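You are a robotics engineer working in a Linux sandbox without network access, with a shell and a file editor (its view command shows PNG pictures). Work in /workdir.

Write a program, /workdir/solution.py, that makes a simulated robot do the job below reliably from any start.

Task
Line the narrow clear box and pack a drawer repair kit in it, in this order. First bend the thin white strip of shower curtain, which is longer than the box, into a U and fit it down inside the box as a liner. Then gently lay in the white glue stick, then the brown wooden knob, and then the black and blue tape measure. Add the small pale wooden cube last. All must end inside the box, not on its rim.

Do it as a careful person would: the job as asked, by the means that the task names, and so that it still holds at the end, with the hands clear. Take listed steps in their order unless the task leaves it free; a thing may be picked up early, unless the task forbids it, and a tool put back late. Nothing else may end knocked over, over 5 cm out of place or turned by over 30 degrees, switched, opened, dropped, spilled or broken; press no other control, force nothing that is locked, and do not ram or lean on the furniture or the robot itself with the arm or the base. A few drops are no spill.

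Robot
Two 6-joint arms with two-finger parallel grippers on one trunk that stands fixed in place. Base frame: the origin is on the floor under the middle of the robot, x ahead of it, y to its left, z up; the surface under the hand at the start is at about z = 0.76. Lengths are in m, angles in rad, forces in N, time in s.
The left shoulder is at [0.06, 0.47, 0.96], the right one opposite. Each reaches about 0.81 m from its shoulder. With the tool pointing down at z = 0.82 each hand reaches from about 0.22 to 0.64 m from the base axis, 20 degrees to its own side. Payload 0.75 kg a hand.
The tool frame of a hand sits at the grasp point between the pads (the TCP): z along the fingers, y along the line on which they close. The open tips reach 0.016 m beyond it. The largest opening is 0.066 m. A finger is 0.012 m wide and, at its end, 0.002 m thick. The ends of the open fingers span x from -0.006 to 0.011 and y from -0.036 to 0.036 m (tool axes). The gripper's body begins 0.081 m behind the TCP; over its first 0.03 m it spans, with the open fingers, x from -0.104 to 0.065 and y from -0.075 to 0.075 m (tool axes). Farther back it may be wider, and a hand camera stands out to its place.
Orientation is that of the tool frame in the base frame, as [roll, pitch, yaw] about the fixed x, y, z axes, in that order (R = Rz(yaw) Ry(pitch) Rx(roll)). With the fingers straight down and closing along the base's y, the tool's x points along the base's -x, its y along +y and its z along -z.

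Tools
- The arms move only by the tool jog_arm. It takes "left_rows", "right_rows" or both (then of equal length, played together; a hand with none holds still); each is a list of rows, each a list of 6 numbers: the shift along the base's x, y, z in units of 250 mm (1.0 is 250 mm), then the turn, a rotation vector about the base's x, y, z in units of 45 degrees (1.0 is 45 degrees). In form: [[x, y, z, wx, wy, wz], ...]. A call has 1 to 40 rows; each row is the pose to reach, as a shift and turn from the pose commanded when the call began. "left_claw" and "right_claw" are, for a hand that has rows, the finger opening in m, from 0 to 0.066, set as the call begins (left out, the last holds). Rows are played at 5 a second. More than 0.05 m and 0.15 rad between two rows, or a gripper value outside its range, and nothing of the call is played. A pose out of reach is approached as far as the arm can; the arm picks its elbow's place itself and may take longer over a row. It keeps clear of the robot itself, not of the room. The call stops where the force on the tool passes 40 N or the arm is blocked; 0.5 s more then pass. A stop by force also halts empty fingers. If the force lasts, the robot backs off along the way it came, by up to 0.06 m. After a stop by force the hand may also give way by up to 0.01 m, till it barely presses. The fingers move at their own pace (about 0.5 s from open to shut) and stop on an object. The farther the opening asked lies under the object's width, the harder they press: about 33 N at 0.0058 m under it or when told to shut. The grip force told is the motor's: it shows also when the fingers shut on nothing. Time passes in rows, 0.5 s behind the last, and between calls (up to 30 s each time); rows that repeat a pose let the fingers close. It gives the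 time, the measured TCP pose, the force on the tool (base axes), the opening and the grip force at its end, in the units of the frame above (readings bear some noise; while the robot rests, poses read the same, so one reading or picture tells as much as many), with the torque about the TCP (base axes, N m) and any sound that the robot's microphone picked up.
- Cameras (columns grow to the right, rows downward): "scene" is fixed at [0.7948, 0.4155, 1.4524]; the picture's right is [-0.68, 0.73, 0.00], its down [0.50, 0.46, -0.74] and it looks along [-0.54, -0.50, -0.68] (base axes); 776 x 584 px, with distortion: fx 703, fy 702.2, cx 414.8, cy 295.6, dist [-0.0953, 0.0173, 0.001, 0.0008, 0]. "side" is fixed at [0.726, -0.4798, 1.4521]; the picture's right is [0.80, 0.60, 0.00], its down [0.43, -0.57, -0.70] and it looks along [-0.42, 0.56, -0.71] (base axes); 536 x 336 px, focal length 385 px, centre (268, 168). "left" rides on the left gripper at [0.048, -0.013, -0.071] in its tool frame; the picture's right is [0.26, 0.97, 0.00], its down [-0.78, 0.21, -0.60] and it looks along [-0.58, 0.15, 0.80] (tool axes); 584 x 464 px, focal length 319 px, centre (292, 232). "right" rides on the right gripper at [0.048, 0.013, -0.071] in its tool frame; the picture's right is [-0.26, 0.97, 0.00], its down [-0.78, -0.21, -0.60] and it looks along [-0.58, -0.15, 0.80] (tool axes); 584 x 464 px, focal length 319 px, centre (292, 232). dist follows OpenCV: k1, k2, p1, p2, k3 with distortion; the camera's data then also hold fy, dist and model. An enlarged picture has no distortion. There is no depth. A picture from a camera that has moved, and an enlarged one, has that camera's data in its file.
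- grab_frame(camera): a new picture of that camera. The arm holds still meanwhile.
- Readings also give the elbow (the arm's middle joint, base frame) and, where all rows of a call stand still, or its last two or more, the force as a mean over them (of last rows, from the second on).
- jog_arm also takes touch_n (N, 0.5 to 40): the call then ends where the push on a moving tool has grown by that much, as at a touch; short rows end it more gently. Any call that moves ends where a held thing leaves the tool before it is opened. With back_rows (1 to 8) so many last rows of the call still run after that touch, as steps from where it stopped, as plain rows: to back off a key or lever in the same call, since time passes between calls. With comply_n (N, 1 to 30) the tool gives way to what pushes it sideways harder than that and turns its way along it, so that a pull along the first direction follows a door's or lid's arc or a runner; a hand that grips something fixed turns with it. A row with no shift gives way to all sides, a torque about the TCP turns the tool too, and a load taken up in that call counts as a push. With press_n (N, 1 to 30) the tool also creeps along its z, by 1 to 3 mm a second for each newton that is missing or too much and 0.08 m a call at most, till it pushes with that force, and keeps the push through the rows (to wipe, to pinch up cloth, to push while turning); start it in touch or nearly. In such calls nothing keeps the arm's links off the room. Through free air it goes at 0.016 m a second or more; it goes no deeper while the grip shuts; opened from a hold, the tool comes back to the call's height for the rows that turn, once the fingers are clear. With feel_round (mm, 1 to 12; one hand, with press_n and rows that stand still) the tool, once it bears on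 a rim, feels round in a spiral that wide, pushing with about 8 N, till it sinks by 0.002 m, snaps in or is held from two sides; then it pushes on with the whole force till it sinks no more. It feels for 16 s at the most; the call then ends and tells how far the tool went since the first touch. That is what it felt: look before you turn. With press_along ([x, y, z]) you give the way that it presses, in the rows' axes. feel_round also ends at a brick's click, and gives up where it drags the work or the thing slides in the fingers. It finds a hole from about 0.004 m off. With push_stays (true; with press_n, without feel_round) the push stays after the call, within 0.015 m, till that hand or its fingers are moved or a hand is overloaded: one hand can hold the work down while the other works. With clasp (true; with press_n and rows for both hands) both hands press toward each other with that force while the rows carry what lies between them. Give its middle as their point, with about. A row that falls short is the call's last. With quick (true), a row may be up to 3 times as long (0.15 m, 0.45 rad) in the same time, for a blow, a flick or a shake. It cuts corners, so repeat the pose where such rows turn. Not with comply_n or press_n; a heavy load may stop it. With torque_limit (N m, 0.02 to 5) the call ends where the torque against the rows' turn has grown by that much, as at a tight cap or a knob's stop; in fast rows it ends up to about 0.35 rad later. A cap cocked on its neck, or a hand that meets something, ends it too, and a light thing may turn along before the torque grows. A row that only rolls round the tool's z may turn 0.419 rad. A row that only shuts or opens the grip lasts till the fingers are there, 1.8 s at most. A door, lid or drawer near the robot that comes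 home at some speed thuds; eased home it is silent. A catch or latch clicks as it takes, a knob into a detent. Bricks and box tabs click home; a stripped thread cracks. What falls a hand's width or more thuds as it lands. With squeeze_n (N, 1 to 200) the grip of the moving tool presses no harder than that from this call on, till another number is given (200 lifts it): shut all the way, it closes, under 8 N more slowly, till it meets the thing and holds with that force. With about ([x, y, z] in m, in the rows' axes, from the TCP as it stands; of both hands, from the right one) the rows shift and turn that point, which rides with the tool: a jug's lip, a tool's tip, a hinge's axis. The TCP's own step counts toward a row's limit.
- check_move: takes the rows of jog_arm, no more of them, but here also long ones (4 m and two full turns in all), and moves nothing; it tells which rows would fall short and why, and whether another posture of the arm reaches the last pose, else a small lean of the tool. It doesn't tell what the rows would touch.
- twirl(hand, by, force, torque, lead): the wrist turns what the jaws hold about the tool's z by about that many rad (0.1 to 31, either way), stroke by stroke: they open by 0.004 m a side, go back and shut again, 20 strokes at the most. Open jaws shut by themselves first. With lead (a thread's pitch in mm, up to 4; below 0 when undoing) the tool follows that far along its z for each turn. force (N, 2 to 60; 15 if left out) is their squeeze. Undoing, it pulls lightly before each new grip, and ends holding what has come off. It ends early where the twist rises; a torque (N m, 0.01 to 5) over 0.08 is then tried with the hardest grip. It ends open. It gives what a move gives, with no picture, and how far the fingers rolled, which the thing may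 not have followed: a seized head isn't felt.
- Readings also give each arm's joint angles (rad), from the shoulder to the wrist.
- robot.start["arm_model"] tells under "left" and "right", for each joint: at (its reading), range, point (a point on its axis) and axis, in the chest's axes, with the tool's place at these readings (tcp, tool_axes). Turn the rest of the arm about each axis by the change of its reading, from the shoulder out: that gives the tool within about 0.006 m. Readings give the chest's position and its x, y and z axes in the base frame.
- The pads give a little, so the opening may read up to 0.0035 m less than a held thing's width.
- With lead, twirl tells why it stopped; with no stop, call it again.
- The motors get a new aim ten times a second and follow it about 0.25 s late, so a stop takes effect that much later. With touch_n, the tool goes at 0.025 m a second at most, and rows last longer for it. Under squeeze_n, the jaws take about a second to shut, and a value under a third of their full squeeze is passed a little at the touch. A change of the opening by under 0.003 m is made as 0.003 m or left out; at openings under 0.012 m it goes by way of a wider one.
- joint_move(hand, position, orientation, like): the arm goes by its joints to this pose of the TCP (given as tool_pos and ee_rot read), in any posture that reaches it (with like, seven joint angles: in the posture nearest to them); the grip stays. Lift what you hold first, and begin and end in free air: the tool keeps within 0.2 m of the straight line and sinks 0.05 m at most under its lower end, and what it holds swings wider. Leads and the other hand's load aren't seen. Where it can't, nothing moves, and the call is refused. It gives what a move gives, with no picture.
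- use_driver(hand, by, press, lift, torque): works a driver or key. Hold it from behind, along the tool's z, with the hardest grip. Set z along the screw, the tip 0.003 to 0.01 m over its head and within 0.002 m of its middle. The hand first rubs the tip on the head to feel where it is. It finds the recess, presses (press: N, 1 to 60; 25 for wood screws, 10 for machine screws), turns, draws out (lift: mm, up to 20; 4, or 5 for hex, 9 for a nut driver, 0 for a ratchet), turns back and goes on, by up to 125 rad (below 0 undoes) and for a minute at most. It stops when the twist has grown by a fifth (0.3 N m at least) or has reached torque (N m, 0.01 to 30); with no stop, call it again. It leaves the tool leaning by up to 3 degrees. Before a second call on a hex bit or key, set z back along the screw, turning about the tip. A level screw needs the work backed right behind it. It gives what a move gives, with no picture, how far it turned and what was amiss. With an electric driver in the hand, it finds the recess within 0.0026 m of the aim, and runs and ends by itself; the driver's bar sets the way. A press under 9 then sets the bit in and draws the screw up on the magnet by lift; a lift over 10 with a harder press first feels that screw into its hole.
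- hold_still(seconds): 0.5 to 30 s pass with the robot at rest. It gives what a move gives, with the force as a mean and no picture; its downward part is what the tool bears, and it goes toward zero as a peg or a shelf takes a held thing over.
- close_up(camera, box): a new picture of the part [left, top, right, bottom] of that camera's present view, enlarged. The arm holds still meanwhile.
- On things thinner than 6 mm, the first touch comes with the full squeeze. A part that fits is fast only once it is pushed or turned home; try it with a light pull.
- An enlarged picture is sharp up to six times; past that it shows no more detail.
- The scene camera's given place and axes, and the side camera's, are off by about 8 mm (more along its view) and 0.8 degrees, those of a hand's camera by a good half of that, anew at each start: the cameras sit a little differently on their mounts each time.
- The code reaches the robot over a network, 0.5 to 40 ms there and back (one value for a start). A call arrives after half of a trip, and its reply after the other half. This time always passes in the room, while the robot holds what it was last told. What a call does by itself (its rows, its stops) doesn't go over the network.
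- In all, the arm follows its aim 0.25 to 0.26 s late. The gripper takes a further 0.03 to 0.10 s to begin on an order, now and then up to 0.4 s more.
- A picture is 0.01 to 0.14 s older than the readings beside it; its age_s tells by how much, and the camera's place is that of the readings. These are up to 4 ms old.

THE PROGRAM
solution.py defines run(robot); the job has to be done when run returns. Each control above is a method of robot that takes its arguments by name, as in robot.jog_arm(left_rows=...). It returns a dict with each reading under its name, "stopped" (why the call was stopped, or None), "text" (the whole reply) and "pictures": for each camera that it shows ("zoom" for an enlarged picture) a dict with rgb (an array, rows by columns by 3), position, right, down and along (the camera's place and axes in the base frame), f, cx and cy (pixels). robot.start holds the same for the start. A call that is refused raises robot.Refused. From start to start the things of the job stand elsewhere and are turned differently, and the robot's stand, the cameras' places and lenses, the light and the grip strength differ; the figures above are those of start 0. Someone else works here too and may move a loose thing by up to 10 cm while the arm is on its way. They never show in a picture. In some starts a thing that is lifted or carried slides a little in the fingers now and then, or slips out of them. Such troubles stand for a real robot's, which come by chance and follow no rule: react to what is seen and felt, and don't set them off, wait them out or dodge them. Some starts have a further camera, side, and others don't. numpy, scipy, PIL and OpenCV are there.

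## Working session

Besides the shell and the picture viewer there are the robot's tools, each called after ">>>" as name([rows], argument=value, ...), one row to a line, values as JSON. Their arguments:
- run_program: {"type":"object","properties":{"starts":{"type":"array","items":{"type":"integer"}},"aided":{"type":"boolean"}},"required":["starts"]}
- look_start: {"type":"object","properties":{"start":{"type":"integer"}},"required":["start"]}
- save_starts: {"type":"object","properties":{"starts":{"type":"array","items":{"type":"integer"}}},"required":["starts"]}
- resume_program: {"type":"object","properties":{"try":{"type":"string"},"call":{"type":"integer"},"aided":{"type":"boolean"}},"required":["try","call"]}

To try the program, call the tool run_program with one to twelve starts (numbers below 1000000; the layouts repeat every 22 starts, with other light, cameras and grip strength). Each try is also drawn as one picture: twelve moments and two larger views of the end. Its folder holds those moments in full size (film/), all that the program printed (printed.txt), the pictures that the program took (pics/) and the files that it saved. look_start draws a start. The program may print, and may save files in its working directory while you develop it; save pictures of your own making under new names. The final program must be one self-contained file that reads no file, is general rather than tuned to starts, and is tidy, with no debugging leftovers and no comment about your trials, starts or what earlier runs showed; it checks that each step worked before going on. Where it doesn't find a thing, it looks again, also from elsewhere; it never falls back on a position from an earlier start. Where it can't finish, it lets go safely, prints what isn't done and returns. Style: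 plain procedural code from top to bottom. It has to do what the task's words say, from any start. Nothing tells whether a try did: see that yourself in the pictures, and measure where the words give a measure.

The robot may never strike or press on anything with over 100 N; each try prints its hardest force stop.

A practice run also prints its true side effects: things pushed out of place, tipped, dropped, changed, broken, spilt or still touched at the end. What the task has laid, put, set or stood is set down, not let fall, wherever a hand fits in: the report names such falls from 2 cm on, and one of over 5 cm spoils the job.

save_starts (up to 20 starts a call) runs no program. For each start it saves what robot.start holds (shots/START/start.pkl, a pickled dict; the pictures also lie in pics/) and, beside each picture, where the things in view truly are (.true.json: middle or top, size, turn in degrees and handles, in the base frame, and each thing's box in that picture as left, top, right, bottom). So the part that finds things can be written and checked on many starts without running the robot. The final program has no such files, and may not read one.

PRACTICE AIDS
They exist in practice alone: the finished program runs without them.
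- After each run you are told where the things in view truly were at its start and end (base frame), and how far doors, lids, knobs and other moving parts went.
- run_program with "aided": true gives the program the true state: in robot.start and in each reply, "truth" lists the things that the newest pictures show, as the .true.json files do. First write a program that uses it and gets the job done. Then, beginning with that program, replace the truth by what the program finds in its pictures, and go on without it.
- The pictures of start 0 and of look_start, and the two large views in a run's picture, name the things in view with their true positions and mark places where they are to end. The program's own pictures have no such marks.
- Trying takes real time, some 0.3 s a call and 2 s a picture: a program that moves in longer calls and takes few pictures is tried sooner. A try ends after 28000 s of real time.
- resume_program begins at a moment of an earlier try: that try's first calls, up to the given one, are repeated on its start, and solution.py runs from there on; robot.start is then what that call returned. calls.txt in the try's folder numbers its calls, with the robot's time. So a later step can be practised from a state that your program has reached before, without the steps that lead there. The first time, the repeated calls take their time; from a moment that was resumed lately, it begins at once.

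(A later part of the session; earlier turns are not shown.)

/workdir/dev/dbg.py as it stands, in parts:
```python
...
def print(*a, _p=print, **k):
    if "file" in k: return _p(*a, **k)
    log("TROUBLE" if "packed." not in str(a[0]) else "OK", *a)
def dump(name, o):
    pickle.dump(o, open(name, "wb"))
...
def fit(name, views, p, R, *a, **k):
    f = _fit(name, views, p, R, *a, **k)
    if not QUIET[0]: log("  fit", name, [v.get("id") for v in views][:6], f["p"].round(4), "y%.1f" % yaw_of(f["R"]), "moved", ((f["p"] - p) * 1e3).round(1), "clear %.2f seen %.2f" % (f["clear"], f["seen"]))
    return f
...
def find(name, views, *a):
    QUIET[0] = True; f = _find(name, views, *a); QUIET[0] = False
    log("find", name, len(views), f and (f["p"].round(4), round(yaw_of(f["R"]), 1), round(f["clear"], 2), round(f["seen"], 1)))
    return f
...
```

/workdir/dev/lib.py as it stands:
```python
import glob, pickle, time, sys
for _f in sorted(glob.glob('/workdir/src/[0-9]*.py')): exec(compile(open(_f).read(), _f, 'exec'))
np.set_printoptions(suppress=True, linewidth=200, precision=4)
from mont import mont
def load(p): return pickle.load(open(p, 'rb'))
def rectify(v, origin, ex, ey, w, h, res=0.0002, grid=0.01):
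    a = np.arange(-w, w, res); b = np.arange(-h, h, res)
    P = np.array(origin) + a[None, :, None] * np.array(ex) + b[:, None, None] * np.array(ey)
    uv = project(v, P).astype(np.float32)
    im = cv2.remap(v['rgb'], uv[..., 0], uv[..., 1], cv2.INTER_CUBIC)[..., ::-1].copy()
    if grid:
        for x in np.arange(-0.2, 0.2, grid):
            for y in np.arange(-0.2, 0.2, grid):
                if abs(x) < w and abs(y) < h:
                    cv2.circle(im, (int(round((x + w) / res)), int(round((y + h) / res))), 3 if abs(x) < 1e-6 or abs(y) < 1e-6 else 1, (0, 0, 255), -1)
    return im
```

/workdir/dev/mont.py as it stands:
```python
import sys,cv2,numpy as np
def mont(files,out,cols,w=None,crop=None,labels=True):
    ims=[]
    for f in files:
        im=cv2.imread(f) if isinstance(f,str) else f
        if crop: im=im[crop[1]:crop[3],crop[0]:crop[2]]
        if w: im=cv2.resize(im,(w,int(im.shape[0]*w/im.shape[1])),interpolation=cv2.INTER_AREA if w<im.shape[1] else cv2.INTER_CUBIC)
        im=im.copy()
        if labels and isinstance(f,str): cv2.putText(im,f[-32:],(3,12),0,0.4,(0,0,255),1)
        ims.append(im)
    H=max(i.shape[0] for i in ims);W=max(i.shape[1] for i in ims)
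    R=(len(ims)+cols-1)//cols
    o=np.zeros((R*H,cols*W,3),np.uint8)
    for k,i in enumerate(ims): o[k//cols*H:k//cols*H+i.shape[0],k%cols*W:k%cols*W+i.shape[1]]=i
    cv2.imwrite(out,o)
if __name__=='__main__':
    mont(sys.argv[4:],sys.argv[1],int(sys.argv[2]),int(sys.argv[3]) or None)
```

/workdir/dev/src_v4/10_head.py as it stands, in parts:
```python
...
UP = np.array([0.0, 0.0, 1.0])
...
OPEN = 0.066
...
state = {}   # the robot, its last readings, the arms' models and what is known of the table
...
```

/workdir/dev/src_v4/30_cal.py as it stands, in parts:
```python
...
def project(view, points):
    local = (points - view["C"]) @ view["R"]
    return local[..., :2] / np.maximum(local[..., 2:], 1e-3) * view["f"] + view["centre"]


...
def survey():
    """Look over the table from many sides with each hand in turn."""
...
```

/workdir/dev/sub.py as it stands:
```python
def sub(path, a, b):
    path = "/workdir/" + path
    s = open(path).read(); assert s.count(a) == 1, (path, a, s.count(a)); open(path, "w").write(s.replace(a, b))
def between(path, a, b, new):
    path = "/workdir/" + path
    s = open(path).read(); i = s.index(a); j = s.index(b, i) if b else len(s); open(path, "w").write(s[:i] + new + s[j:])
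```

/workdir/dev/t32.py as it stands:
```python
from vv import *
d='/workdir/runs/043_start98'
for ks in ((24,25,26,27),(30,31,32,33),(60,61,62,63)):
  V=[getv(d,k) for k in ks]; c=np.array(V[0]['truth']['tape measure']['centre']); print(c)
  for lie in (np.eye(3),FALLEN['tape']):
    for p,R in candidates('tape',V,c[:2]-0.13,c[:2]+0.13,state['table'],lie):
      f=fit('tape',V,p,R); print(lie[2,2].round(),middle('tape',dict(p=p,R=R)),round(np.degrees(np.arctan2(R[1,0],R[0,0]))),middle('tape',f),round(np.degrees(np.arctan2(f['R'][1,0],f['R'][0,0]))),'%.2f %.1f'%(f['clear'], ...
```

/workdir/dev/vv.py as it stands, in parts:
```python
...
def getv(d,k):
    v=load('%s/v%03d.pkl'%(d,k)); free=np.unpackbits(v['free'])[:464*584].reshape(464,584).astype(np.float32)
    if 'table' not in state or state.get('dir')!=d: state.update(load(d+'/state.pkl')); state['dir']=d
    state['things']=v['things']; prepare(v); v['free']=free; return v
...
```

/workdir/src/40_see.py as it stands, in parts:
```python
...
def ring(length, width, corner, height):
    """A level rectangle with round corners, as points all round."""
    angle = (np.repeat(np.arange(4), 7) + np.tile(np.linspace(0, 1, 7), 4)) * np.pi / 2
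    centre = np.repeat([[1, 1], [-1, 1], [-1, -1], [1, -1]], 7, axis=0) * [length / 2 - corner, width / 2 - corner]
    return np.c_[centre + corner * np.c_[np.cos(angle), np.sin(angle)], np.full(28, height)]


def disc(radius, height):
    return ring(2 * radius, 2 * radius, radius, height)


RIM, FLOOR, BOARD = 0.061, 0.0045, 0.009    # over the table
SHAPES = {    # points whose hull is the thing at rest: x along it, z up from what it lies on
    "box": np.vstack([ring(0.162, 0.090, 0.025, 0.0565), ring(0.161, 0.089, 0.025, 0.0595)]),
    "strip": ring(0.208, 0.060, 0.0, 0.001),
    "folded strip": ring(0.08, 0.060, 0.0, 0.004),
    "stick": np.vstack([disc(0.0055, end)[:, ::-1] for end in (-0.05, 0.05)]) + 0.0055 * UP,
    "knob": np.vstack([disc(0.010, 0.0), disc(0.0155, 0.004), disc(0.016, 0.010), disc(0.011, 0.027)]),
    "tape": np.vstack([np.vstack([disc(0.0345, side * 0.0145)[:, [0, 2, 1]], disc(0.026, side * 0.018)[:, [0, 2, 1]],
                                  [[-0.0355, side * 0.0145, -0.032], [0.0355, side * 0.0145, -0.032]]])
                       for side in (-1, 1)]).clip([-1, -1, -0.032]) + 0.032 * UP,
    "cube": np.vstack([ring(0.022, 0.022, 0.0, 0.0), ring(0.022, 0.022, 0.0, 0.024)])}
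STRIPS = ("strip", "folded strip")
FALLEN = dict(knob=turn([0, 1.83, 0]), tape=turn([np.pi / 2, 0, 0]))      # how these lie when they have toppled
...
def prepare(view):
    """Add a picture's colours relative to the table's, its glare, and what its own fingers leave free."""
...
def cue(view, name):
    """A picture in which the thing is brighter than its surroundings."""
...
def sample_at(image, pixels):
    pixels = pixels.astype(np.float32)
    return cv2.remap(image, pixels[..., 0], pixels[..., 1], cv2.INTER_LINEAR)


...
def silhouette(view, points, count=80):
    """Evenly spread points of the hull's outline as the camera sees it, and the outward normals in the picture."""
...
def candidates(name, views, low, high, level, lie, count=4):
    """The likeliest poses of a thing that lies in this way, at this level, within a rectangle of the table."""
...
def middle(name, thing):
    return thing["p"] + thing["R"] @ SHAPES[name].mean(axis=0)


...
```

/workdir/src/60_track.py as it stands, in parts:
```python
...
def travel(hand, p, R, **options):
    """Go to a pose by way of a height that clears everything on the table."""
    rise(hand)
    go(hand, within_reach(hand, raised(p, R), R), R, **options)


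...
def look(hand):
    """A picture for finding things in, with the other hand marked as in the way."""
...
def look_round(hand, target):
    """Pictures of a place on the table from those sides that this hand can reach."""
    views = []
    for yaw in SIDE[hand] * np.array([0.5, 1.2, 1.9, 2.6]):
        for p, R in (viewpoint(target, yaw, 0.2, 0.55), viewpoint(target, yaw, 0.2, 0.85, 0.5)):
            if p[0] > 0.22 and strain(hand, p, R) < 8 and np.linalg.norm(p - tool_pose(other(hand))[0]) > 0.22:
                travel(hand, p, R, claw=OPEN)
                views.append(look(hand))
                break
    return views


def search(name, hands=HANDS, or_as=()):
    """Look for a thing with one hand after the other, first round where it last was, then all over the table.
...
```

```bash
cd /workdir; cat src/80*.py; cat dev/dbg.py; cat dev/e28.py; cat dev/vv.py
```

```text
# ---------------------------------------------------------------- packing

def take(name, plan):
    """Come down over a thing, see that it is there, and grip it."""
    hand, hold, things = plan["hand"], plan["hold"], state["things"]
    state["tried"].append((name, hand, plan["lean"]))
    stand_by(other(hand), things[name]["p"])
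    note(name, plan["take"])
    p, R = grip_pose(hold, things[name])
    travel(hand, p, R, claw=plan["take"]["opening"])
    hover = ((things[name]["p"] + SHAPES[name] @ things[name]["R"].T)[:, 2].max() - (p + R @ TIP)[2] + 0.015) * way_out(R)
    for back in (0.0, 0.06):
        go(hand, within_reach(hand, p + hover + back * R @ [0.25, 0, -1], R), R, within=0.002, step=0.02)
        if still_there(name, [look(hand)]):
            break
    else:
        raise Trouble("the %s is not where it was" % name)
    p, R = grip_pose(hold, things[name])
    aside = hold["wedge"] * things[name]["R"][:, 2]     # what is too wide to straddle is taken from its round end
    go(hand, p + aside + hover, R, within=0.0015, step=0.02)
    go(hand, p + aside + 0.006 * way_out(R), R, within=0.0015, step=0.008)
    go(hand, p - aside / 2, R, step=0.006)
    grip(hand, 0.0, rows=5)
    if abs(gap(hand) - hold["width"]) > 0.005:
        grip(hand, plan["take"]["opening"])
        raise Trouble("the fingers did not shut on the %s" % name)
    state["held"] = dict(hold, name=name, hand=hand, width=gap(hand), home=things[name])


def in_fingers():
    """The pose of the held thing."""
    held = state["held"]
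    p, R = tool_pose(held["hand"])
    return dict(p=p - R @ held["R"].T @ held["p"], R=R @ held["R"].T)


def check_hold(views):
    """Where the pictures show that the thing has slid down in the fingers, go by its new place in them."""
    held, thing, ways = state["held"], in_fingers(), np.eye(6)[:3]
    stays = fit(held["name"], views, thing["p"], thing["R"], 0.003, ways)
    slid = fit(held["name"], views, thing["p"] - 0.012 * UP, thing["R"], 0.012, ways * [0.25, 0.25, 1, 1, 1, 1])
    drop = thing["p"][2] - slid["p"][2]
    if shows(held["name"], slid) and drop > 0.004 and slid["clear"] > stays["clear"] - 0.01:
        held["p"] = held["p"] + drop * UP @ thing["R"]


def release(goal):
    """Let go of the held thing, which stands in about this pose, and draw back."""
    held = state["held"]
    hand, (p, R) = held["hand"], grip_pose(held, goal)
    state["held"], state["things"][held["name"]] = None, goal.get("rest", goal)
    grip(hand, gap(hand) + RELEASE, rows=4)
    go(hand, p + 0.075 * way_out(R), R, step=0.012)


def lower(goal):
    """Let the held thing down toward this pose till something bears it, and release it."""
    held = state["held"]
    hand, (p, R) = held["hand"], grip_pose(held, goal)
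    for height in (0.04, 0.027, 0.016, 0.007, 0.0):
        for more in (0.0, 0.004) if height > 0.01 else (0.0,):      # friction alone may hold the arm back at first
            go(hand, p + (height - more) * way_out(R), R, step=0.008, pressing=True)
            left = (tool_pose(hand)[0] - p) @ way_out(R)
            if left < height + 0.005:
                break
        else:
            go(hand, *tool_pose(hand))
            break
        if height:
            go(hand, p + height * way_out(R), R, within=0.0015)
    if left > 0.03:
        raise Trouble("something is in the %s's way" % held["name"])
    release(goal)


def stand_up(flat):
    """Draw the held tape measure into this pose on the table, and tip it up onto its base."""
    held = state["held"]
    for angle in np.linspace(0, np.pi / 2, 7):
        go(held["hand"], *grip_pose(held, tipped_up(flat, angle)), step=0.01, pressing=True)
    release(tipped_up(flat))


def set_down(goal):
    """Stand the held thing on the table in this pose."""
    hand, (p, R) = state["held"]["hand"], grip_pose(state["held"], goal)
    stand_by(other(hand), p)
    travel(hand, p, R)
    go(hand, p + 0.05 * way_out(R), R, within=0.003, step=0.015)
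    lower(goal)


def put(name):
    """Bring the held thing over its place in the box, see that the box is there, and lower it."""
    held, things = state["held"], state["things"]
    hand = held["hand"]

    def plan():
        goal = best_grip(hand, name, held, box_goals(name, things, state["layout"]), held["width"] + RELEASE, things)
        if goal["cost"] == np.inf:
            raise Trouble("the %s arm can't bring the %s to its place" % (hand, name))
        return goal

    stand_by(other(hand), things["box"]["p"])
    for _ in range(3):
        p, R = grip_pose(held, plan())
        travel(hand, p + 0.07 * way_out(R), R)
        go(hand, p + 0.07 * way_out(R), R, within=0.003, step=0.012)
        views = [look(other(hand)), look(hand)]
        things[name] = in_fingers()
        if still_there("box", views):
            check_hold(views)
            goal = plan()
            p, R = grip_pose(held, goal)
            go(hand, p + 0.07 * way_out(R), R, within=0.002, step=0.012)
            return lower(goal)
        find_box_again(hand)
    raise Trouble("the box does not stay in its place")


def in_box(name):
    return over_box(middle(name, state["things"][name]))


def check_packed(name, hand):
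    """See that a thing that was let go in the box is in it."""
    things, views = state["things"], inspect(hand)
    if name == "stick":     # it hardly shows on the liner, but it would anywhere else
        box = things["box"]["p"][:2]
        astray = find(name, views, box - 0.12, box + 0.12)
        if astray and not over_box(middle(name, astray)):
            search(name)
    elif not still_there(name, views):
        try:
            search(name)
        except Trouble:
            print("The %s was let go in the box and is not on the table, but it does not show clearly." % name)
    if not in_box(name):
        raise Trouble("the %s is not in the box" % name)


def pack(name):
    things = state["things"]
    for _ in range(7):
        try:
            plan = plan_move(name, things, state["layout"])
            if in_box(name) and (name != "knob" or plan["cost"] == np.inf):
                return state["packed"].append(name)
            if plan["cost"] == np.inf:
                raise Trouble("no arm can bring the %s into the box" % name)
            take(name, plan)
            if plan["hold"]["wedge"]:
                stand_up(plan["put"]["flat"])
            else:
                put(name)
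                check_packed(name, plan["hand"])
                return state["packed"].append(name)
        except Trouble as trouble:
            print("Packing the %s:" % name, trouble)
        if state["held"]:
            set_down(state["held"]["home"])
        search(name)
    raise Trouble("the %s could not be packed" % name)


# ---------------------------------------------------------------- the job

def look_over_table():
    """Calibrate the arms and find the box, the strip and the kit."""
    views = survey()
    if not calibrate(views):
        views += survey()
        if not calibrate(views):
            raise Trouble("the arms could not be calibrated")
    views = [prepare(view) for view in views]
    for name in ("box", "strip", *TURNS):
        found = find(name, views)
        if found:
            note(name, found)
    for name in ("box", "strip", *TURNS):
        if name not in state["things"]:
            search(name)


def let_go():
    """Put down what is held, if that can be done, and take both hands away open."""
    steps = [lambda: spread_strip() if state["held"]["name"] in STRIPS else set_down(state["held"]["home"])] * bool(state["held"])
    for step in steps + [lambda hand=hand: (grip(hand, OPEN), rise(hand)) for hand in HANDS]:
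        try:
            step()
        except (Trouble, state["robot"].Refused) as trouble:
            print("Letting go:", trouble)
        state["held"] = None


def run(robot):
    state.update(robot=robot, reply=robot.start, things={}, packed=[], tried=[], held=None)
    for hand in HANDS:
        state[hand] = make_arm(robot.start, hand)
    to_do = ["liner", *TURNS]
    try:
        look_over_table()
        line_box()
        to_do.remove("liner")
        state["layout"] = min(itertools.product((1, -1), repeat=2), key=packing_cost)
        for name in TURNS:
            pack(name)
            to_do.remove(name)
        for hand in HANDS:
            stand_by(hand, state["things"]["box"]["p"])
        print("The box is lined and packed.")
    except (Trouble, robot.Refused) as trouble:
        let_go()
        print("Stopped, as %s. Not in the box: %s." % (trouble, ", ".join(to_do) or "nothing"))


import pickle, time, os, traceback
np.set_printoptions(suppress=True, linewidth=200, precision=4)
LOG = open("log.txt", "w")
TRUE = dict(box="ring box", strip="shower curtain scrap", stick="glue stick", knob="old wooden knob", tape="tape measure", cube="wooden block")
def log(*a):
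    print(*a, file=LOG); LOG.flush()
def print(*a, _p=print, **k):
    if "file" in k: return _p(*a, **k)
    log("TROUBLE" if "packed." not in str(a[0]) else "OK", *a)
def dump(name, o):
    pickle.dump(o, open(name, "wb"))
def snap():
    return {k: v for k, v in state.items() if k not in ("robot", "reply")}
class Spy:
    def __init__(s, r): s.r, s.n, s.start, s.truth = r, 0, r.start, None
    def __getattr__(s, k):
        if k == "Refused": return s.r.Refused
        def f(**a):
            s.n += 1; r = getattr(s.r, k)(**a)
            if "truth" in r and k == "grab_frame": s.truth = {t["name"]: t for t in r["truth"] if "centre" in t}
            if r.get("stopped"): log("STOP call", s.n, r["stopped"], "|", " ".join(l for l in r["text"].split("\n") if not l.startswith(("left_", "right_", "chest", "time_s"))))
            elif "sound" in r["text"] or "microphone" in r["text"] or "heard" in r["text"]: log("SOUND call", s.n, " ".join(l for l in r["text"].split("\n") if not l.startswith(("left_", "right_", "chest", "time_s"))))
            return r
        return f
def wrap(name, show):
    g = globals()[name]
    def f(*a, **k):
        r = g(*a, **k); show(r, *a, **k); return r
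    globals()[name] = f
def yaw_of(R): return np.degrees(np.arctan2(R[1, 0], R[0, 0]))
def _move(s, hand, p, R, *a, **k):
    if "table" not in state: return
    at, ax = tool_pose(hand)
    log("  move", hand[0], (p + R @ TIP - state["table"] * UP).round(3), "err", ((at - p) * 1e3).round(1), "%.1f" % np.degrees(np.linalg.norm(turn_of(ax @ R.T))), "F", np.round(state["reply"][hand + "_contact_force"]), "gap", gap(hand), "#%d" % state["robot"].n, s or "")
wrap("move", _move)
wrap("grip", lambda r, hand, o, **k: log("  grip", hand[0], "%.4f" % o, "gap", gap(hand), "#%d" % state["robot"].n))
COUNT = [0]; CUR = [None]
def _look(v, hand):
    COUNT[0] += 1; v["id"] = COUNT[0]; T = state["robot"].truth
    dump("v%03d.pkl" % COUNT[0], dict({k: x for k, x in v.items() if k not in ("colour", "free", "glare")}, free=np.packbits(v["free"] > 0), truth=T, things={k: dict(x) for k, x in state["things"].items()}, held=state["held"] and dict(state["held"]), cur=CUR[0], tools={h: tool_pose(h) + (gap(h),) for h in HANDS}, call=state["robot"].n))
    o = ""
    if T:
        for n in ["box", state["held"] and state["held"]["name"], CUR[0]][:2 if state["held"] else 3]:
            t = T.get(TRUE.get(n))
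            if t and n != "strip": o += " %s %s y%s t%s" % (n, t["centre"], t["yaw"], t["tilt"])
            elif t: o += " strip %s top %s" % (t["centre"], t["top_z"])
    log("  look", COUNT[0], hand[0], o)
wrap("look", _look)
_fit = fit
def fit(name, views, p, R, *a, **k):
    f = _fit(name, views, p, R, *a, **k)
    if not QUIET[0]: log("  fit", name, [v.get("id") for v in views][:6], f["p"].round(4), "y%.1f" % yaw_of(f["R"]), "moved", ((f["p"] - p) * 1e3).round(1), "clear %.2f seen %.2f" % (f["clear"], f["seen"]))
    return f
QUIET = [False]
_find = find
def find(name, views, *a):
    QUIET[0] = True; f = _find(name, views, *a); QUIET[0] = False
    log("find", name, len(views), f and (f["p"].round(4), round(yaw_of(f["R"]), 1), round(f["clear"], 2), round(f["seen"], 1)))
    return f
def announce(name, before=lambda *a: ""):
    g = globals()[name]
    def f(*a, **k):
        if name not in ("skew_on_rim", "trace_strip"): log(name.upper(), before(*a), "#%d" % state["robot"].n)
        r = g(*a, **k)
        if isinstance(r, (bool, np.bool_, tuple, str)): log(name.upper(), "->", r)
        return r
    globals()[name] = f
for _n in ("spread_strip", "set_down", "stand_up", "plan_liner", "pinch_strip", "skew_on_rim", "trace_strip", "find_box_again", "inspect"): announce(_n)
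announce("drape", lambda *a: a); announce("search", lambda n, *a: n); announce("put", lambda *a: a[:3]); announce("lower", lambda g: "room %.4f" % g.get("room", 1))
announce("take", lambda n, p: (n, p["hand"], "lean %.2f" % np.arccos(-p["hold"]["R"][2, 2]), "cost %.1f room %.4f %.4f" % (p["cost"], p["take"]["room"], p["put"]["room"]), state["layout"]))
def _pack(n):
    dump("state_%s.pkl" % n, snap()); CUR[0] = n; return n
announce("pack", _pack); announce("line_box", lambda: _pack("strip"))
_ch = check_hold
def check_hold(views):
    h = state["held"]; p0, R0 = h["p"].copy(), h["R"].copy(); _ch(views)
    if np.abs(h["p"] - p0).max() > 0: log("SLID", h["name"], ((p0 - h["p"]) * 1e3).round(1), np.degrees(turn_of(h["R"] @ R0.T)).round(0))
def _cal(ok, views): dump("survey.pkl", (None, views)); dump("state.pkl", snap())
wrap("calibrate", _cal)
_run = run
def run(robot):
    try: _run(Spy(robot))
    except Exception: log(traceback.format_exc()); raise
    log("END", state["reply"]["time_s"])

import re
S = int(re.findall(r"start(\d+)", os.getcwd())[-1])
def main(robot):
    state.update(robot=robot, reply=robot.start, things={}, packed=[], tried=[], held=None, layout=(-1, 1))
    for hand in HANDS: state[hand] = make_arm(robot.start, hand)
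    look_over_table(); things = state["things"]; rng = np.random.default_rng(S)
    state["layout"] = min(itertools.product((1, -1), repeat=2), key=packing_cost)
    pack("knob"); CUR[0] = "tape"
    for _ in range(3):
        try:
            plan = plan_move("tape", things, state["layout"]); take("tape", plan); break
        except Trouble: search("tape")
    held = state["held"]; hand = held["hand"]
    while True:
        c = np.array([rng.uniform(0.3, 0.45), things["box"]["p"][1] + rng.uniform(0.14, 0.3), state["table"]])
        sg = rng.choice([-1, 1]); R = turn(rng.uniform(0, 6.28) * UP) @ turn([0.75 * sg, 0, 0])
        pose = dict(p=c + 0.016 * UP, R=R); p, Rt = grip_pose(held, pose)
        end = c + 0.07 * unit(R[:, 2] * [1, 1, 0])
        if strain(hand, raised(p, Rt), Rt) < 3 and 0.25 < end[0] < 0.48 and end[1] > things["box"]["p"][1] + 0.1 and (p + hand_points(0.066) @ Rt.T)[:, 2].min() > state["table"] + 0.003 and clearance(p + hand_points(0.066) @ Rt.T, dict(box=things["box"])) > 0.01: break
    try:
        travel(hand, p, Rt); go(hand, p + 0.03 * UP, Rt, within=0.003); go(hand, p, Rt, step=0.01)
        state["held"] = None; things["tape"] = pose; grip(hand, OPEN); go(hand, p - 0.05 * Rt[:, 2], Rt, step=0.01)
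    except Trouble as e: log("TROUBLE setup", e)
    state["tried"] = []
    search("tape"); log("OK FALLEN", fallen("tape", things))
    try: pack("tape"); log("OK packed")
    except Trouble as e: log("OK not", e)
_run = main
from lib import *
def getv(d,k):
    v=load('%s/v%03d.pkl'%(d,k)); free=np.unpackbits(v['free'])[:464*584].reshape(464,584).astype(np.float32)
    if 'table' not in state or state.get('dir')!=d: state.update(load(d+'/state.pkl')); state['dir']=d
    state['things']=v['things']; prepare(v); v['free']=free; return v
def show(v,names=(),stretch=False,things=None):
    im=v['rgb'][...,::-1].copy()
    if stretch: im=cv2.cvtColor((128+stretch*cue(v,'strip')).clip(0,255).astype(np.uint8),cv2.COLOR_GRAY2BGR)
    for n in names:
        t=(things or v['things'])[n]
        for q in project(v,silhouette(v,t['p']+SHAPES[n]@t['R'].T,40)[0]): cv2.circle(im,tuple(np.round(q).clip(-999,9999).astype(int).tolist()),1,(0,0,255),-1)
    return im
if __name__=='__main__':
    ims=[]
    for a in sys.argv[4:]:
        d,k=a.split(':'); v=getv('/workdir/runs/'+d,int(k)); ims.append(show(v,[n for n in sys.argv[2].split(',') if n],int(sys.argv[3])))
    mont(ims,'/tmp/m.png',int(sys.argv[1]),500 if int(sys.argv[1])<4 else 390)
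```

```bash
cd /workdir/dev; sed -i "s#^d=.*#d='/workdir/runs/052_start153'#; s#^for ks in .*#for ks in ((7,8,9,10),):#" t32.py; grep -v "^  move\|^  grip" ../runs/052_start153/log.txt | tail -50 | cut -c1-200; OMP_NUM_THREADS=1 python3 t32.py
```

```text
  look 13 l  box [0.424, -0.019, 0.79] y97.0 t0 tape [0.338, 0.251, 0.776] y-46.0 t90
  look 14 l  box [0.424, -0.019, 0.79] y97.0 t0 tape [0.338, 0.251, 0.776] y-46.0 t90
  look 15 l  box [0.424, -0.019, 0.79] y97.0 t0 tape [0.338, 0.251, 0.776] y-46.0 t90
find tape 9 None
find tape 9 None
  look 16 r  box [0.424, -0.019, 0.79] y97.0 t0 tape [0.338, 0.251, 0.776] y-46.0 t90
find tape 10 None
find tape 10 None
  look 17 l  box [0.424, -0.019, 0.79] y97.0 t0 tape [0.338, 0.251, 0.776] y-46.0 t90
  look 18 l  box [0.424, -0.019, 0.79] y97.0 t0 tape [0.338, 0.251, 0.776] y-46.0 t90
  look 19 l  box [0.424, -0.019, 0.79] y97.0 t0 tape [0.338, 0.251, 0.776] y-46.0 t90
  look 20 l  box [0.424, -0.019, 0.79] y97.0 t0 tape [0.338, 0.251, 0.776] y-46.0 t90
find tape 14 None
find tape 14 None
  look 21 r  box [0.424, -0.019, 0.79] y97.0 t0 tape [0.338, 0.251, 0.776] y-46.0 t90
  look 22 r  box [0.424, -0.019, 0.79] y97.0 t0 tape [0.338, 0.251, 0.776] y-46.0 t90
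find tape 16 None
find tape 16 None
  look 23 r  box [0.424, -0.019, 0.79] y97.0 t0 tape [0.338, 0.251, 0.776] y-46.0 t90
  look 24 r  box [0.424, -0.019, 0.79] y97.0 t0 tape [0.338, 0.251, 0.776] y-46.0 t90
  look 25 r  box [0.424, -0.019, 0.79] y97.0 t0 tape [0.338, 0.251, 0.776] y-46.0 t90
  look 26 r  box [0.424, -0.019, 0.79] y97.0 t0 tape [0.338, 0.251, 0.776] y-46.0 t90
find tape 20 None
find tape 20 None
  look 27 l  box [0.424, -0.019, 0.79] y97.0 t0 tape [0.338, 0.251, 0.776] y-46.0 t90
  look 28 l  box [0.424, -0.019, 0.79] y97.0 t0 tape [0.338, 0.251, 0.776] y-46.0 t90
find tape 22 None
find tape 22 None
  look 29 r  box [0.424, -0.019, 0.79] y97.0 t0 tape [0.338, 0.251, 0.776] y-46.0 t90
  look 30 r  box [0.424, -0.019, 0.79] y97.0 t0 tape [0.338, 0.251, 0.776] y-46.0 t90
  look 31 r  box [0.424, -0.019, 0.79] y97.0 t0 tape [0.338, 0.251, 0.776] y-46.0 t90
  look 32 r  box [0.424, -0.019, 0.79] y97.0 t0 tape [0.338, 0.251, 0.776] y-46.0 t90
find tape 26 None
find tape 26 None
  look 33 l  box [0.424, -0.019, 0.79] y97.0 t0 tape [0.338, 0.251, 0.776] y-46.0 t90
find tape 27 None
find tape 27 None
Traceback (most recent call last):
  File "solution.py", line 1485, in run
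    try: _run(Spy(robot))
         ~~~~^^^^^^^^^^^^
  File "solution.py", line 1513, in main
    search("tape"); log("OK FALLEN", fallen("tape", things))
    ~~~~~~^^^^^^^^
  File "solution.py", line 1467, in f
    r = g(*a, **k)
  File "solution.py", line 947, in search
    raise Trouble("the %s is not to be seen" % name)
<run_path>.Trouble: the tape is not to be seen

[0.338 0.251 0.776]
1.0 [0.358  0.281  0.7932] 133 [0.3477 0.2676 0.7932] 134 0.29 4.0 [0.5462 0.0786 0.3825 0.147 ]
1.0 [0.326  0.281  0.7932] 36 [0.3205 0.2662 0.7932] 49 0.22 3.5 [ 0.4356  0.3328  0.     -0.0182]
1.0 [0.36   0.255  0.7932] 72 [0.3451 0.2655 0.7932] 87 0.15 3.9 [0.2298 0.1098 0.239  0.0454]
1.0 [0.34   0.265  0.7932] 145 [0.3476 0.2676 0.7932] 134 0.29 4.0 [0.5479 0.0779 0.3873 0.1437]
0.0 [0.34   0.255  0.7802] 40 [0.3365 0.2611 0.7802] 52 0.34 3.7 [0.2598 0.509  0.1204 0.4286]
0.0 [0.34   0.255  0.7802] 130 [0.3382 0.2627 0.7802] 127 0.25 3.7 [0.1442 0.1443 0.3759 0.3233]
0.0 [0.34   0.255  0.7802] -140 [0.3378 0.2607 0.7802] -147 0.41 3.7 [0.2133 0.5135 0.4283 0.4039]
0.0 [0.34   0.255  0.7802] -50 [0.337  0.2608 0.7802] -52 0.44 3.7 [0.6247 0.3441 0.4233 0.2736]
0.0 [0.312  0.283  0.7802] -21 [0.304  0.288  0.7802] -34 0.13 3.4 [0.3147 0.0043 0.     0.1117]
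0.0 [0.312  0.283  0.7802] 69 [0.3037 0.2888 0.7802] 47 0.08 3.3 [ 0.0216  0.2866  0.0001 -0.0007]
0.0 [0.312  0.283  0.7802] 159 [0.339  0.2619 0.7802] 145 0.25 3.7 [0.33   0.1086 0.2111 0.3331]
0.0 [0.312  0.283  0.7802] -111 [0.3077 0.2884 0.7802] -134 0.18 3.3 [ 0.072   0.5012  0.1313 -0.0011]
0.0 [0.362  0.289  0.7802] -111 [0.3404 0.2645 0.7802] -99 0.17 3.9 [0.0447 0.2298 0.1712 0.261 ]
0.0 [0.362  0.289  0.7802] -21 [0.3457 0.2665 0.7802] -17 0.19 4.0 [0.2007 0.2161 0.0603 0.2881]
0.0 [0.362  0.289  0.7802] 69 [0.3363 0.2611 0.7802] 51 0.34 3.6 [0.2525 0.5094 0.116  0.4429]
0.0 [0.362  0.289  0.7802] 159 [0.3479 0.2711 0.7802] 144 0.24 4.0 [0.5798 0.0009 0.2655 0.0017]
0.0 [0.368  0.217  0.7802] -61 [0.3651 0.2228 0.7802] -55 0.08 3.7 [0.     0.0358 0.1529 0.1239]
0.0 [0.368  0.217  0.7802] 29 [0.3773 0.2109 0.7802] 46 0.09 3.6 [ 0.0558 -0.0334  0.0387  0.361 ]
0.0 [0.368  0.217  0.7802] 119 [0.37   0.2262 0.7802] 134 0.06 3.6 [0.1523 0.0249 0.     0.0462]
0.0 [0.368  0.217  0.7802] -151 [0.3636 0.2202 0.7802] -133 0.05 3.6 [0.0347 0.0999 0.0363 0.0024]
```

```bash
cd /workdir/dev; cat > t36.py <<'E'
from vv import *
d='/workdir/runs/052_start153'
V=[getv(d,k) for k in (7,8,9,10)]; c=np.array(V[0]['truth']['tape measure']['centre'])
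fs=[fit('tape',V,p,R) for p,R in candidates('tape',V,c[:2]-0.13,c[:2]+0.13,state['table'],FALLEN['tape'])]
f=max(fs,key=merit); ims=[]
for kind in (0,1):
  for v in V:
    u=project(v,middle('tape',f)).astype(int); im=v['rgb'][...,::-1].copy() if kind==0 else cv2.cvtColor((255*cue(v,'tape')).astype(np.uint8),cv2.COLOR_GRAY2BGR)
    for q in project(v,silhouette(v,f['p']+SHAPES['tape']@f['R'].T,40)[0]): cv2.circle(im,tuple(np.round(q).astype(int).tolist()),1,(0,0,255),-1)
    im=cv2.copyMakeBorder(im,100,100,100,100,0)[u[1]+20:u[1]+180,u[0]+20:u[0]+180]; ims.append(cv2.resize(im,(390,390)))
    if kind==0:
        w=v['colour'][u[1]-45:u[1]+45,u[0]-45:u[0]+45].reshape(-1,3); print(np.percentile(w[:,:2].max(1),[5,15,30,50,70,90]), np.percentile(v['rgb'].max(2),[5,50,90]))
mont(ims,'/tmp/m.png',4,390)
E
OMP_NUM_THREADS=1 python3 t36.py
```

```text
[-2.1153 -1.7968 -1.1189 -0.5928  0.0248  0.1139] [  9. 142. 215.]
[-1.9    -1.3444 -1.0365 -0.4672  0.1456  0.1808] [ 13. 178. 254.]
[-1.5116 -1.2868 -1.0944 -0.5905 -0.0228  0.1464] [ 16. 191. 254.]
[-1.4518 -1.3527 -1.0603 -0.6221 -0.1469  0.1001] [ 13. 157. 232.]
```

View /tmp/m.png

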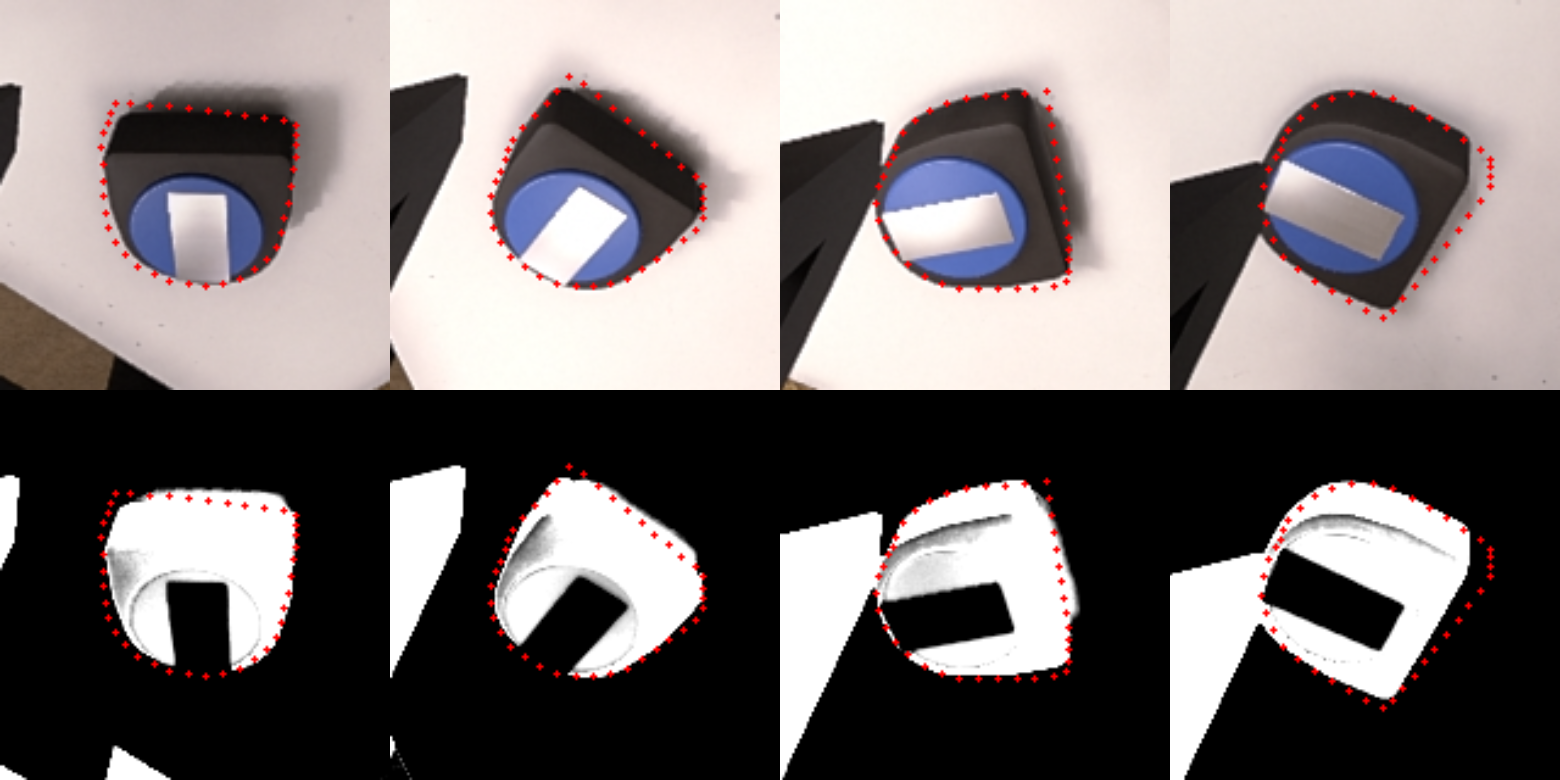

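```bash
cd /workdir/dev; cat lib.py | head -40; nproc; cat > t37.py <<'E'
from vv import *
import glob, pickle
sets=[]
for d in sorted(glob.glob('/workdir/runs/05[12]*')):
    fs=sorted(glob.glob(d+'/v*.pkl')); flat=[]; first=None; up=[]
    for f in fs:
        v=load(f); t=(v['truth'] or {}).get('tape measure')
        if t is None or v['held']: continue
        k=int(f[-7:-4])
        if t['tilt']>80:
            if first is None: first=t['centre']
            if np.linalg.norm(np.array(t['centre'])-first)<0.002: flat.append(k)
    if len(flat)>=3:
        V=[getv(d,k) for k in flat[:4]]; c=np.array(first)
        fs=[fit('tape',V,p,R) for p,R in candidates('tape',V,c[:2]-0.03,c[:2]+0.03,state['table'],FALLEN['tape'],1)]
        f=max(fs,key=merit); sets.append(('flat',d,state['table'],V,f)); print(d,'flat',flat[:4],first[2],'%.2f'%f['clear'],f['R'][2,1].round(),V[0]['truth']['tape measure'].get('size'))
    state.update(load(d+'/state.pkl')); state['dir']=None
    V=[prepare(v) for v in load(d+'/survey.pkl')[1]]; f=find('tape',V)
    V=[v for v in V if sample_at(v['free'],project(v,silhouette(v,f['p']+SHAPES['tape']@f['R'].T)[0])[None]).mean()>0.7]
    V=sorted(V,key=lambda v:np.linalg.norm(v['C']-f['p']))[:6]
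    sets.append(('up',d,f['p'][2],V,f)); print(d,'up %.2f'%f['clear'],len(V))
pickle.dump(sets,open('/tmp/tapesets.pkl','wb'))
E
OMP_NUM_THREADS=1 python3 t37.py
```

```text
import glob, pickle, time, sys
for _f in sorted(glob.glob('/workdir/src/[0-9]*.py')): exec(compile(open(_f).read(), _f, 'exec'))
np.set_printoptions(suppress=True, linewidth=200, precision=4)
from mont import mont
def load(p): return pickle.load(open(p, 'rb'))
def rectify(v, origin, ex, ey, w, h, res=0.0002, grid=0.01):
    a = np.arange(-w, w, res); b = np.arange(-h, h, res)
    P = np.array(origin) + a[None, :, None] * np.array(ex) + b[:, None, None] * np.array(ey)
    uv = project(v, P).astype(np.float32)
    im = cv2.remap(v['rgb'], uv[..., 0], uv[..., 1], cv2.INTER_CUBIC)[..., ::-1].copy()
    if grid:
        for x in np.arange(-0.2, 0.2, grid):
            for y in np.arange(-0.2, 0.2, grid):
                if abs(x) < w and abs(y) < h:
                    cv2.circle(im, (int(round((x + w) / res)), int(round((y + h) / res))), 3 if abs(x) < 1e-6 or abs(y) < 1e-6 else 1, (0, 0, 255), -1)
    return im
2
/workdir/runs/051_start142 flat [7, 8, 9, 10] 0.776 0.80 1.0 [0.072, 0.032, 0.067]
/workdir/runs/051_start142 up 0.66 6
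/workdir/runs/051_start143 flat [12, 13, 14, 15] 0.776 0.73 1.0 [0.072, 0.032, 0.067]
/workdir/runs/051_start143 up 0.75 6
/workdir/runs/051_start144 flat [7, 8, 9, 10] 0.776 0.79 1.0 [0.072, 0.032, 0.067]
/workdir/runs/051_start144 up 0.73 6
/workdir/runs/051_start145 flat [7, 8, 9, 10] 0.776 0.78 1.0 [0.072, 0.032, 0.067]
/workdir/runs/051_start145 up 0.66 6
/workdir/runs/051_start146 flat [7, 8, 9, 10] 0.776 0.40 1.0 [0.072, 0.032, 0.067]
/workdir/runs/051_start146 up 0.78 6
/workdir/runs/051_start147 flat [7, 8, 9, 10] 0.776 0.62 1.0 [0.072, 0.032, 0.067]
/workdir/runs/051_start147 up 0.79 4
/workdir/runs/051_start148 flat [13, 14, 15, 16] 0.776 0.72 1.0 [0.072, 0.032, 0.067]
/workdir/runs/051_start148 up 0.80 5
/workdir/runs/051_start149 flat [7, 8, 9, 10] 0.776 0.59 1.0 [0.072, 0.032, 0.067]
/workdir/runs/051_start149 up 0.64 6
/workdir/runs/052_start144 up 0.72 6
/workdir/runs/052_start145 flat [7, 8, 9, 10] 0.776 0.71 1.0 [0.072, 0.032, 0.067]
/workdir/runs/052_start145 up 0.70 6
/workdir/runs/052_start149 flat [7, 8, 9, 10] 0.776 0.61 1.0 [0.072, 0.032, 0.067]
/workdir/runs/052_start149 up 0.61 6
/workdir/runs/052_start150 up 0.70 6
/workdir/runs/052_start151 flat [7, 8, 9, 10] 0.776 0.76 1.0 [0.072, 0.032, 0.067]
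/workdir/runs/052_start151 up 0.71 6
/workdir/runs/052_start152 flat [7, 8, 9, 10] 0.776 0.67 1.0 [0.072, 0.032, 0.067]
/workdir/runs/052_start152 up 0.84 5
/workdir/runs/052_start153 flat [7, 8, 9, 10] 0.776 0.44 1.0 [0.072, 0.032, 0.067]
/workdir/runs/052_start153 up 0.78 6
/workdir/runs/052_start154 flat [7, 8, 9, 10] 0.776 0.65 1.0 [0.072, 0.032, 0.067]
/workdir/runs/052_start154 up 0.67 5
```

```bash
cd /workdir/dev; cat > t38.py <<'E'
from lib import *
sets=load('/tmp/tapesets.pkl')
def shape(r,h,b,c,t,rd,td):
    return np.vstack([np.vstack([disc(r, s*t)[:, [0,2,1]], disc(rd, s*td)[:, [0,2,1]], [[e*x, s*t, z-h] for e in (-1,1) for x,z in ((b,c),(b-c,0))]]) for s in (-1,1)]).clip([-1,-1,-h])+h*UP
def score(x,verbose=False):
    SHAPES['tape']=shape(*x/1000); out=[]
    for kind,d,lev,V,f in sets:
        p=f['p'].copy(); p[2]+=lev-(p+SHAPES['tape']@f['R'].T)[:,2].min()
        g=fit('tape',V,p,f['R'],0.003); out.append(g['clear'])
    out=np.array(out); fl=np.array([s[0]=='flat' for s in sets])
    if verbose: print(out[fl].round(2),out[~fl].round(2))
    return out[fl].mean()/2+out[~fl].mean()/2
x=np.array([34.5,32,35.5,0.01,14.5,26,18.]); t=time.time(); best=score(x,True); print(best,time.time()-t,flush=True)
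for step in (1.5,0.75):
  for k in (3,2,6,0,1,4,5):
    for sg in (1,-1):
        imp=False
        while time.time()-t<480:
            y=x.copy(); y[k]+=sg*step
            if y[k]<0: break
            s=score(y)
            if s>best+0.001: x,best,imp=y,s,True; print(x,best,flush=True)
            else: break
        if imp: break
score(x,True)
E
OMP_NUM_THREADS=1 python3 t38.py
```

```text
[0.8  0.73 0.79 0.78 0.58 0.62 0.72 0.59 0.71 0.61 0.76 0.67 0.44 0.65] [0.68 0.7  0.75 0.61 0.79 0.78 0.79 0.66 0.73 0.64 0.63 0.69 0.76 0.87 0.79 0.69]
0.6991954096897006 3.3611268997192383
[34.5  32.   35.5   1.51 14.5  26.   18.  ] 0.7096297098607669
[34.5  32.   35.5   3.01 14.5  26.   18.  ] 0.7192329044281194
[34.5  32.   35.5   4.51 14.5  26.   18.  ] 0.720899427805995
[34.5  32.   35.5   4.51 14.5  27.5  18.  ] 0.722801411431435
[34.5  32.   35.5   4.51 14.5  27.5  17.25] 0.7266796364248758
[34.5  32.   35.5   4.51 14.5  28.25 17.25] 0.729012103784
[34.5  32.   35.5   4.51 14.5  29.   17.25] 0.7307665972543622
[0.85 0.79 0.83 0.84 0.65 0.68 0.8  0.69 0.78 0.7  0.81 0.72 0.54 0.72] [0.69 0.68 0.69 0.61 0.8  0.79 0.79 0.71 0.69 0.64 0.67 0.68 0.74 0.88 0.78 0.68]
```

```bash
cd /workdir/dev; cat > /tmp/ed.py <<'E'
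from sub import *
sub('src/40_see.py','''disc(0.026, side * 0.018)[:, [0, 2, 1]],
                                  [[-0.0355, side * 0.0145, -0.032], [0.0355, side * 0.0145, -0.032]]])''','''disc(0.028, side * 0.0172)[:, [0, 2, 1]],
                                  ring(0.071, 0.03, 0.005, side * 0.0145)[:, [0, 2, 1]] - 0.017 * UP])''')
E
python3 /tmp/ed.py 2>&1 || (cp /tmp/ed.py ed.py; python3 ed.py); cat t8.py | head -30; cat > t39.py <<'E'
from lib import *
sets=load('/tmp/tapesets.pkl'); out=[]
for kind,d,lev,V,f in sets:
    p=f['p'].copy(); p[2]+=lev-(p+SHAPES['tape']@f['R'].T)[:,2].min()
    out.append((kind,round(float(fit('tape',V,p,f['R'],0.003)['clear']),2)))
print(sorted(out)); print(SHAPES['tape'].min(0),SHAPES['tape'].max(0),SHAPES['tape'].mean(0))
E
OMP_NUM_THREADS=1 python3 t39.py; grep -n "middle(\|mean(axis=0)" ../src/*.py | cut -c1-170
```

```text
Traceback (most recent call last):
  File "/tmp/ed.py", line 1, in <module>
    from sub import *
ModuleNotFoundError: No module named 'sub'
from t2 import *
for d in sorted(glob.glob('/workdir/runs/'+sys.argv[1]))[int(sys.argv[2])::2]:
    views=setup(d); s,T=truth_of('start%d'%(int(d.split('start')[1])%22)); o='%3d'%int(d.split('start')[1]); t0=time.time(); state['things']={}; state['packed']=[]
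    for n in NAMES:
        f=find(n,views); t=T[NAMES[n]]
        if f: note(n,f); o+='|%s %.0f z%.0f %s%.2f'%(n[:3],np.linalg.norm(f['p'][:2]-t['centre'][:2])*1e3,(f['p'][2]-state['table'])*1e3,'FALLEN ' if f['R'][2,2]<.9 else '',f['clear'])
        else: o+=' | %s NONE'%n
    f=find('folded strip',views); g=find('folded strip',without(views,{'strip':state['things']['strip']}))
    print(o,'t%.0f'%(time.time()-t0),plan_liner('strip',[]),'%.2f'%f['clear'] if f else None,g and (g['p'].round(2),g['sides'].round(2)),flush=True)
[('flat', 0.52), ('flat', 0.65), ('flat', 0.67), ('flat', 0.68), ('flat', 0.68), ('flat', 0.72), ('flat', 0.73), ('flat', 0.79), ('flat', 0.8), ('flat', 0.8), ('flat', 0.82), ('flat', 0.84), ('flat', 0.84), ('flat', 0.86), ('up', 0.61), ('up', 0.64), ('up', 0.67), ('up', 0.67), ('up', 0.68), ('up', 0.69), ('up', 0.69), ('up', 0.7), ('up', 0.7), ('up', 0.71), ('up', 0.73), ('up', 0.79), ('up', 0.8), ('up', 0.8), ('up', 0.81), ('up', 0.89)]
[-0.0355 -0.0172  0.    ] [0.0355 0.0172 0.0665] [-0.      0.      0.0264]
../src/30_cal.py:61:            tips.append((TIP + [0, side * views[0]["gap"] / 2, 0], edges[miss.argmin()].mean(axis=0)))
../src/40_see.py:150:    foot = np.r_[points[:, :2].mean(axis=0), points[:, 2].min() - SHAPES[name][:, 2].min()]
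../src/40_see.py:190:def middle(name, thing):
../src/40_see.py:191:    return thing["p"] + thing["R"] @ SHAPES[name].mean(axis=0)
../src/40_see.py:202:    centre, level = middle(name, found), state["table"]
../src/50_plan.py:131:    return np.r_[knob[:, :2].mean(axis=0), knob[:, 2].max()]
../src/50_plan.py:143:    box, centre = things["box"], SHAPES[name].mean(axis=0)
../src/50_plan.py:163:    centre, choices = middle("tape", tape), []
../src/80_pack.py:124:    return over_box(middle(name, state["things"][name]))
../src/80_pack.py:133:        if astray and not over_box(middle(name, astray)):
```

```bash
cd /workdir/dev; cat > ed.py <<'E'
from sub import *
s=open('/workdir/src/40_see.py').read()
a=s.index('    "tape": np.vstack('); b=s.index('    "cube": np.vstack(')
s=s[:a]+'''    "tape": np.vstack([TAPE_FACE[:, [0, 2, 1]] * [1, side, 1] for side in (-1, 1)]) + 0.032 * UP,
'''+s[b:]
s=s.replace('''SHAPES = {    #''','''TAPE_FACE = np.vstack([disc(0.0345, 0.0145).clip([-1, -0.032, -1]), disc(0.028, 0.0172),      # round, with a square base
                       [(end * x, y, 0.0145) for end in (-1, 1) for x, y in ((0.0355, -0.028), (0.0315, -0.032))]])
SHAPES = {    #''')
open('/workdir/src/40_see.py','w').write(s)

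sub('src/60_track.py','''                travel(hand, p, R, claw=OPEN)
                views.append(look(hand))
                break
    return views''','''                try:
                    travel(hand, p, R, claw=OPEN)
                except Trouble as trouble:
                    print("Looking round:", trouble)
                views.append(look(hand))
                break
    return views''')
E
python3 ed.py; OMP_NUM_THREADS=1 python3 t39.py; OMP_NUM_THREADS=1 python3 t32.py | sort -k9 | awk '{print}' | grep -E " 0\.[4-9][0-9] [0-9]\.[0-9] "; grep -n "STOP\|TROUBLE" -B6 ../runs/052_start144/log.txt | tail -30 | cut -c1-220
```

```text
[('flat', 0.54), ('flat', 0.64), ('flat', 0.68), ('flat', 0.68), ('flat', 0.7), ('flat', 0.72), ('flat', 0.73), ('flat', 0.78), ('flat', 0.79), ('flat', 0.8), ('flat', 0.81), ('flat', 0.84), ('flat', 0.84), ('flat', 0.85), ('up', 0.6), ('up', 0.63), ('up', 0.66), ('up', 0.67), ('up', 0.68), ('up', 0.68), ('up', 0.68), ('up', 0.68), ('up', 0.69), ('up', 0.71), ('up', 0.72), ('up', 0.78), ('up', 0.79), ('up', 0.8), ('up', 0.8), ('up', 0.88)]
[-0.0355 -0.0172  0.    ] [0.0355 0.0172 0.0665] [-0.      0.      0.0301]
0.0 [0.34   0.259  0.7794] -145 [0.3385 0.2592 0.7794] -146 0.45 3.7 [0.205  0.5724 0.5026 0.3857]
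0.0 [0.34   0.259  0.7794] -55 [0.3369 0.2587 0.7794] -45 0.54 3.6 [0.5732 0.4381 0.7714 0.257 ]
```

```bash
cd /workdir; tail -30 runs/052_start144/log.txt | cut -c1-200
```

```text
  move l [0.405 0.246 0.13 ] err [0.7 0.1 5.2] 0.7 F [14. -9. -5.] gap 0.0317 #126 
  move l [0.405 0.246 0.067] err [-1.1 -0.3 -0.8] 0.3 F [-11.   4.   4.] gap 0.0317 #128 
  move l [0.405 0.246 0.037] err [0.1 0.8 0.9] 0.2 F [-3.  2.  6.] gap 0.0317 #129 
  grip l 0.0660 gap 0.0656 #130
  move l [0.377 0.267 0.073] err [ 3.5 -2.5  4.5] 1.3 F [ 10.  -5. -11.] gap 0.0656 #131 
SEARCH tape #131
  move r [ 0.293 -0.361  0.285] err [ 0.1 -1.9 10.2] 1.4 F [12.  5.  4.] gap 0.0659 #132 
  move l [0.38  0.265 0.13 ] err [ 0.1  0.7 -1.2] 0.6 F [ 5.  3. -6.] gap 0.0656 #133 
  move l [0.513 0.29  0.184] err [-119.5  -14.2  -57. ] 54.7 F [-11.   6.   2.] gap 0.0656 #134 out of reach
Traceback (most recent call last):
  File "solution.py", line 1485, in run
    try: _run(Spy(robot))
         ~~~~^^^^^^^^^^^^
  File "solution.py", line 1513, in main
    search("tape"); log("OK FALLEN", fallen("tape", things))
    ~~~~~~^^^^^^^^
  File "solution.py", line 1467, in f
    r = g(*a, **k)
  File "solution.py", line 940, in search
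    new = look_round(hand, target)
  File "solution.py", line 923, in look_round
    travel(hand, p, R, claw=OPEN)
    ~~~~~~^^^^^^^^^^^^^^^^^^^^^^^
  File "solution.py", line 851, in travel
    go(hand, within_reach(hand, raised(p, R), R), R, **options)
    ~~^^^^^^^^^^^^^^^^^^^^^^^^^^^^^^^^^^^^^^^^^^^^^^^^^^^^^^^^^
  File "solution.py", line 829, in go
    raise Trouble("the %s arm was stopped: %s" % (hand, stopped))
<run_path>.Trouble: the left arm was stopped: out of reach
```

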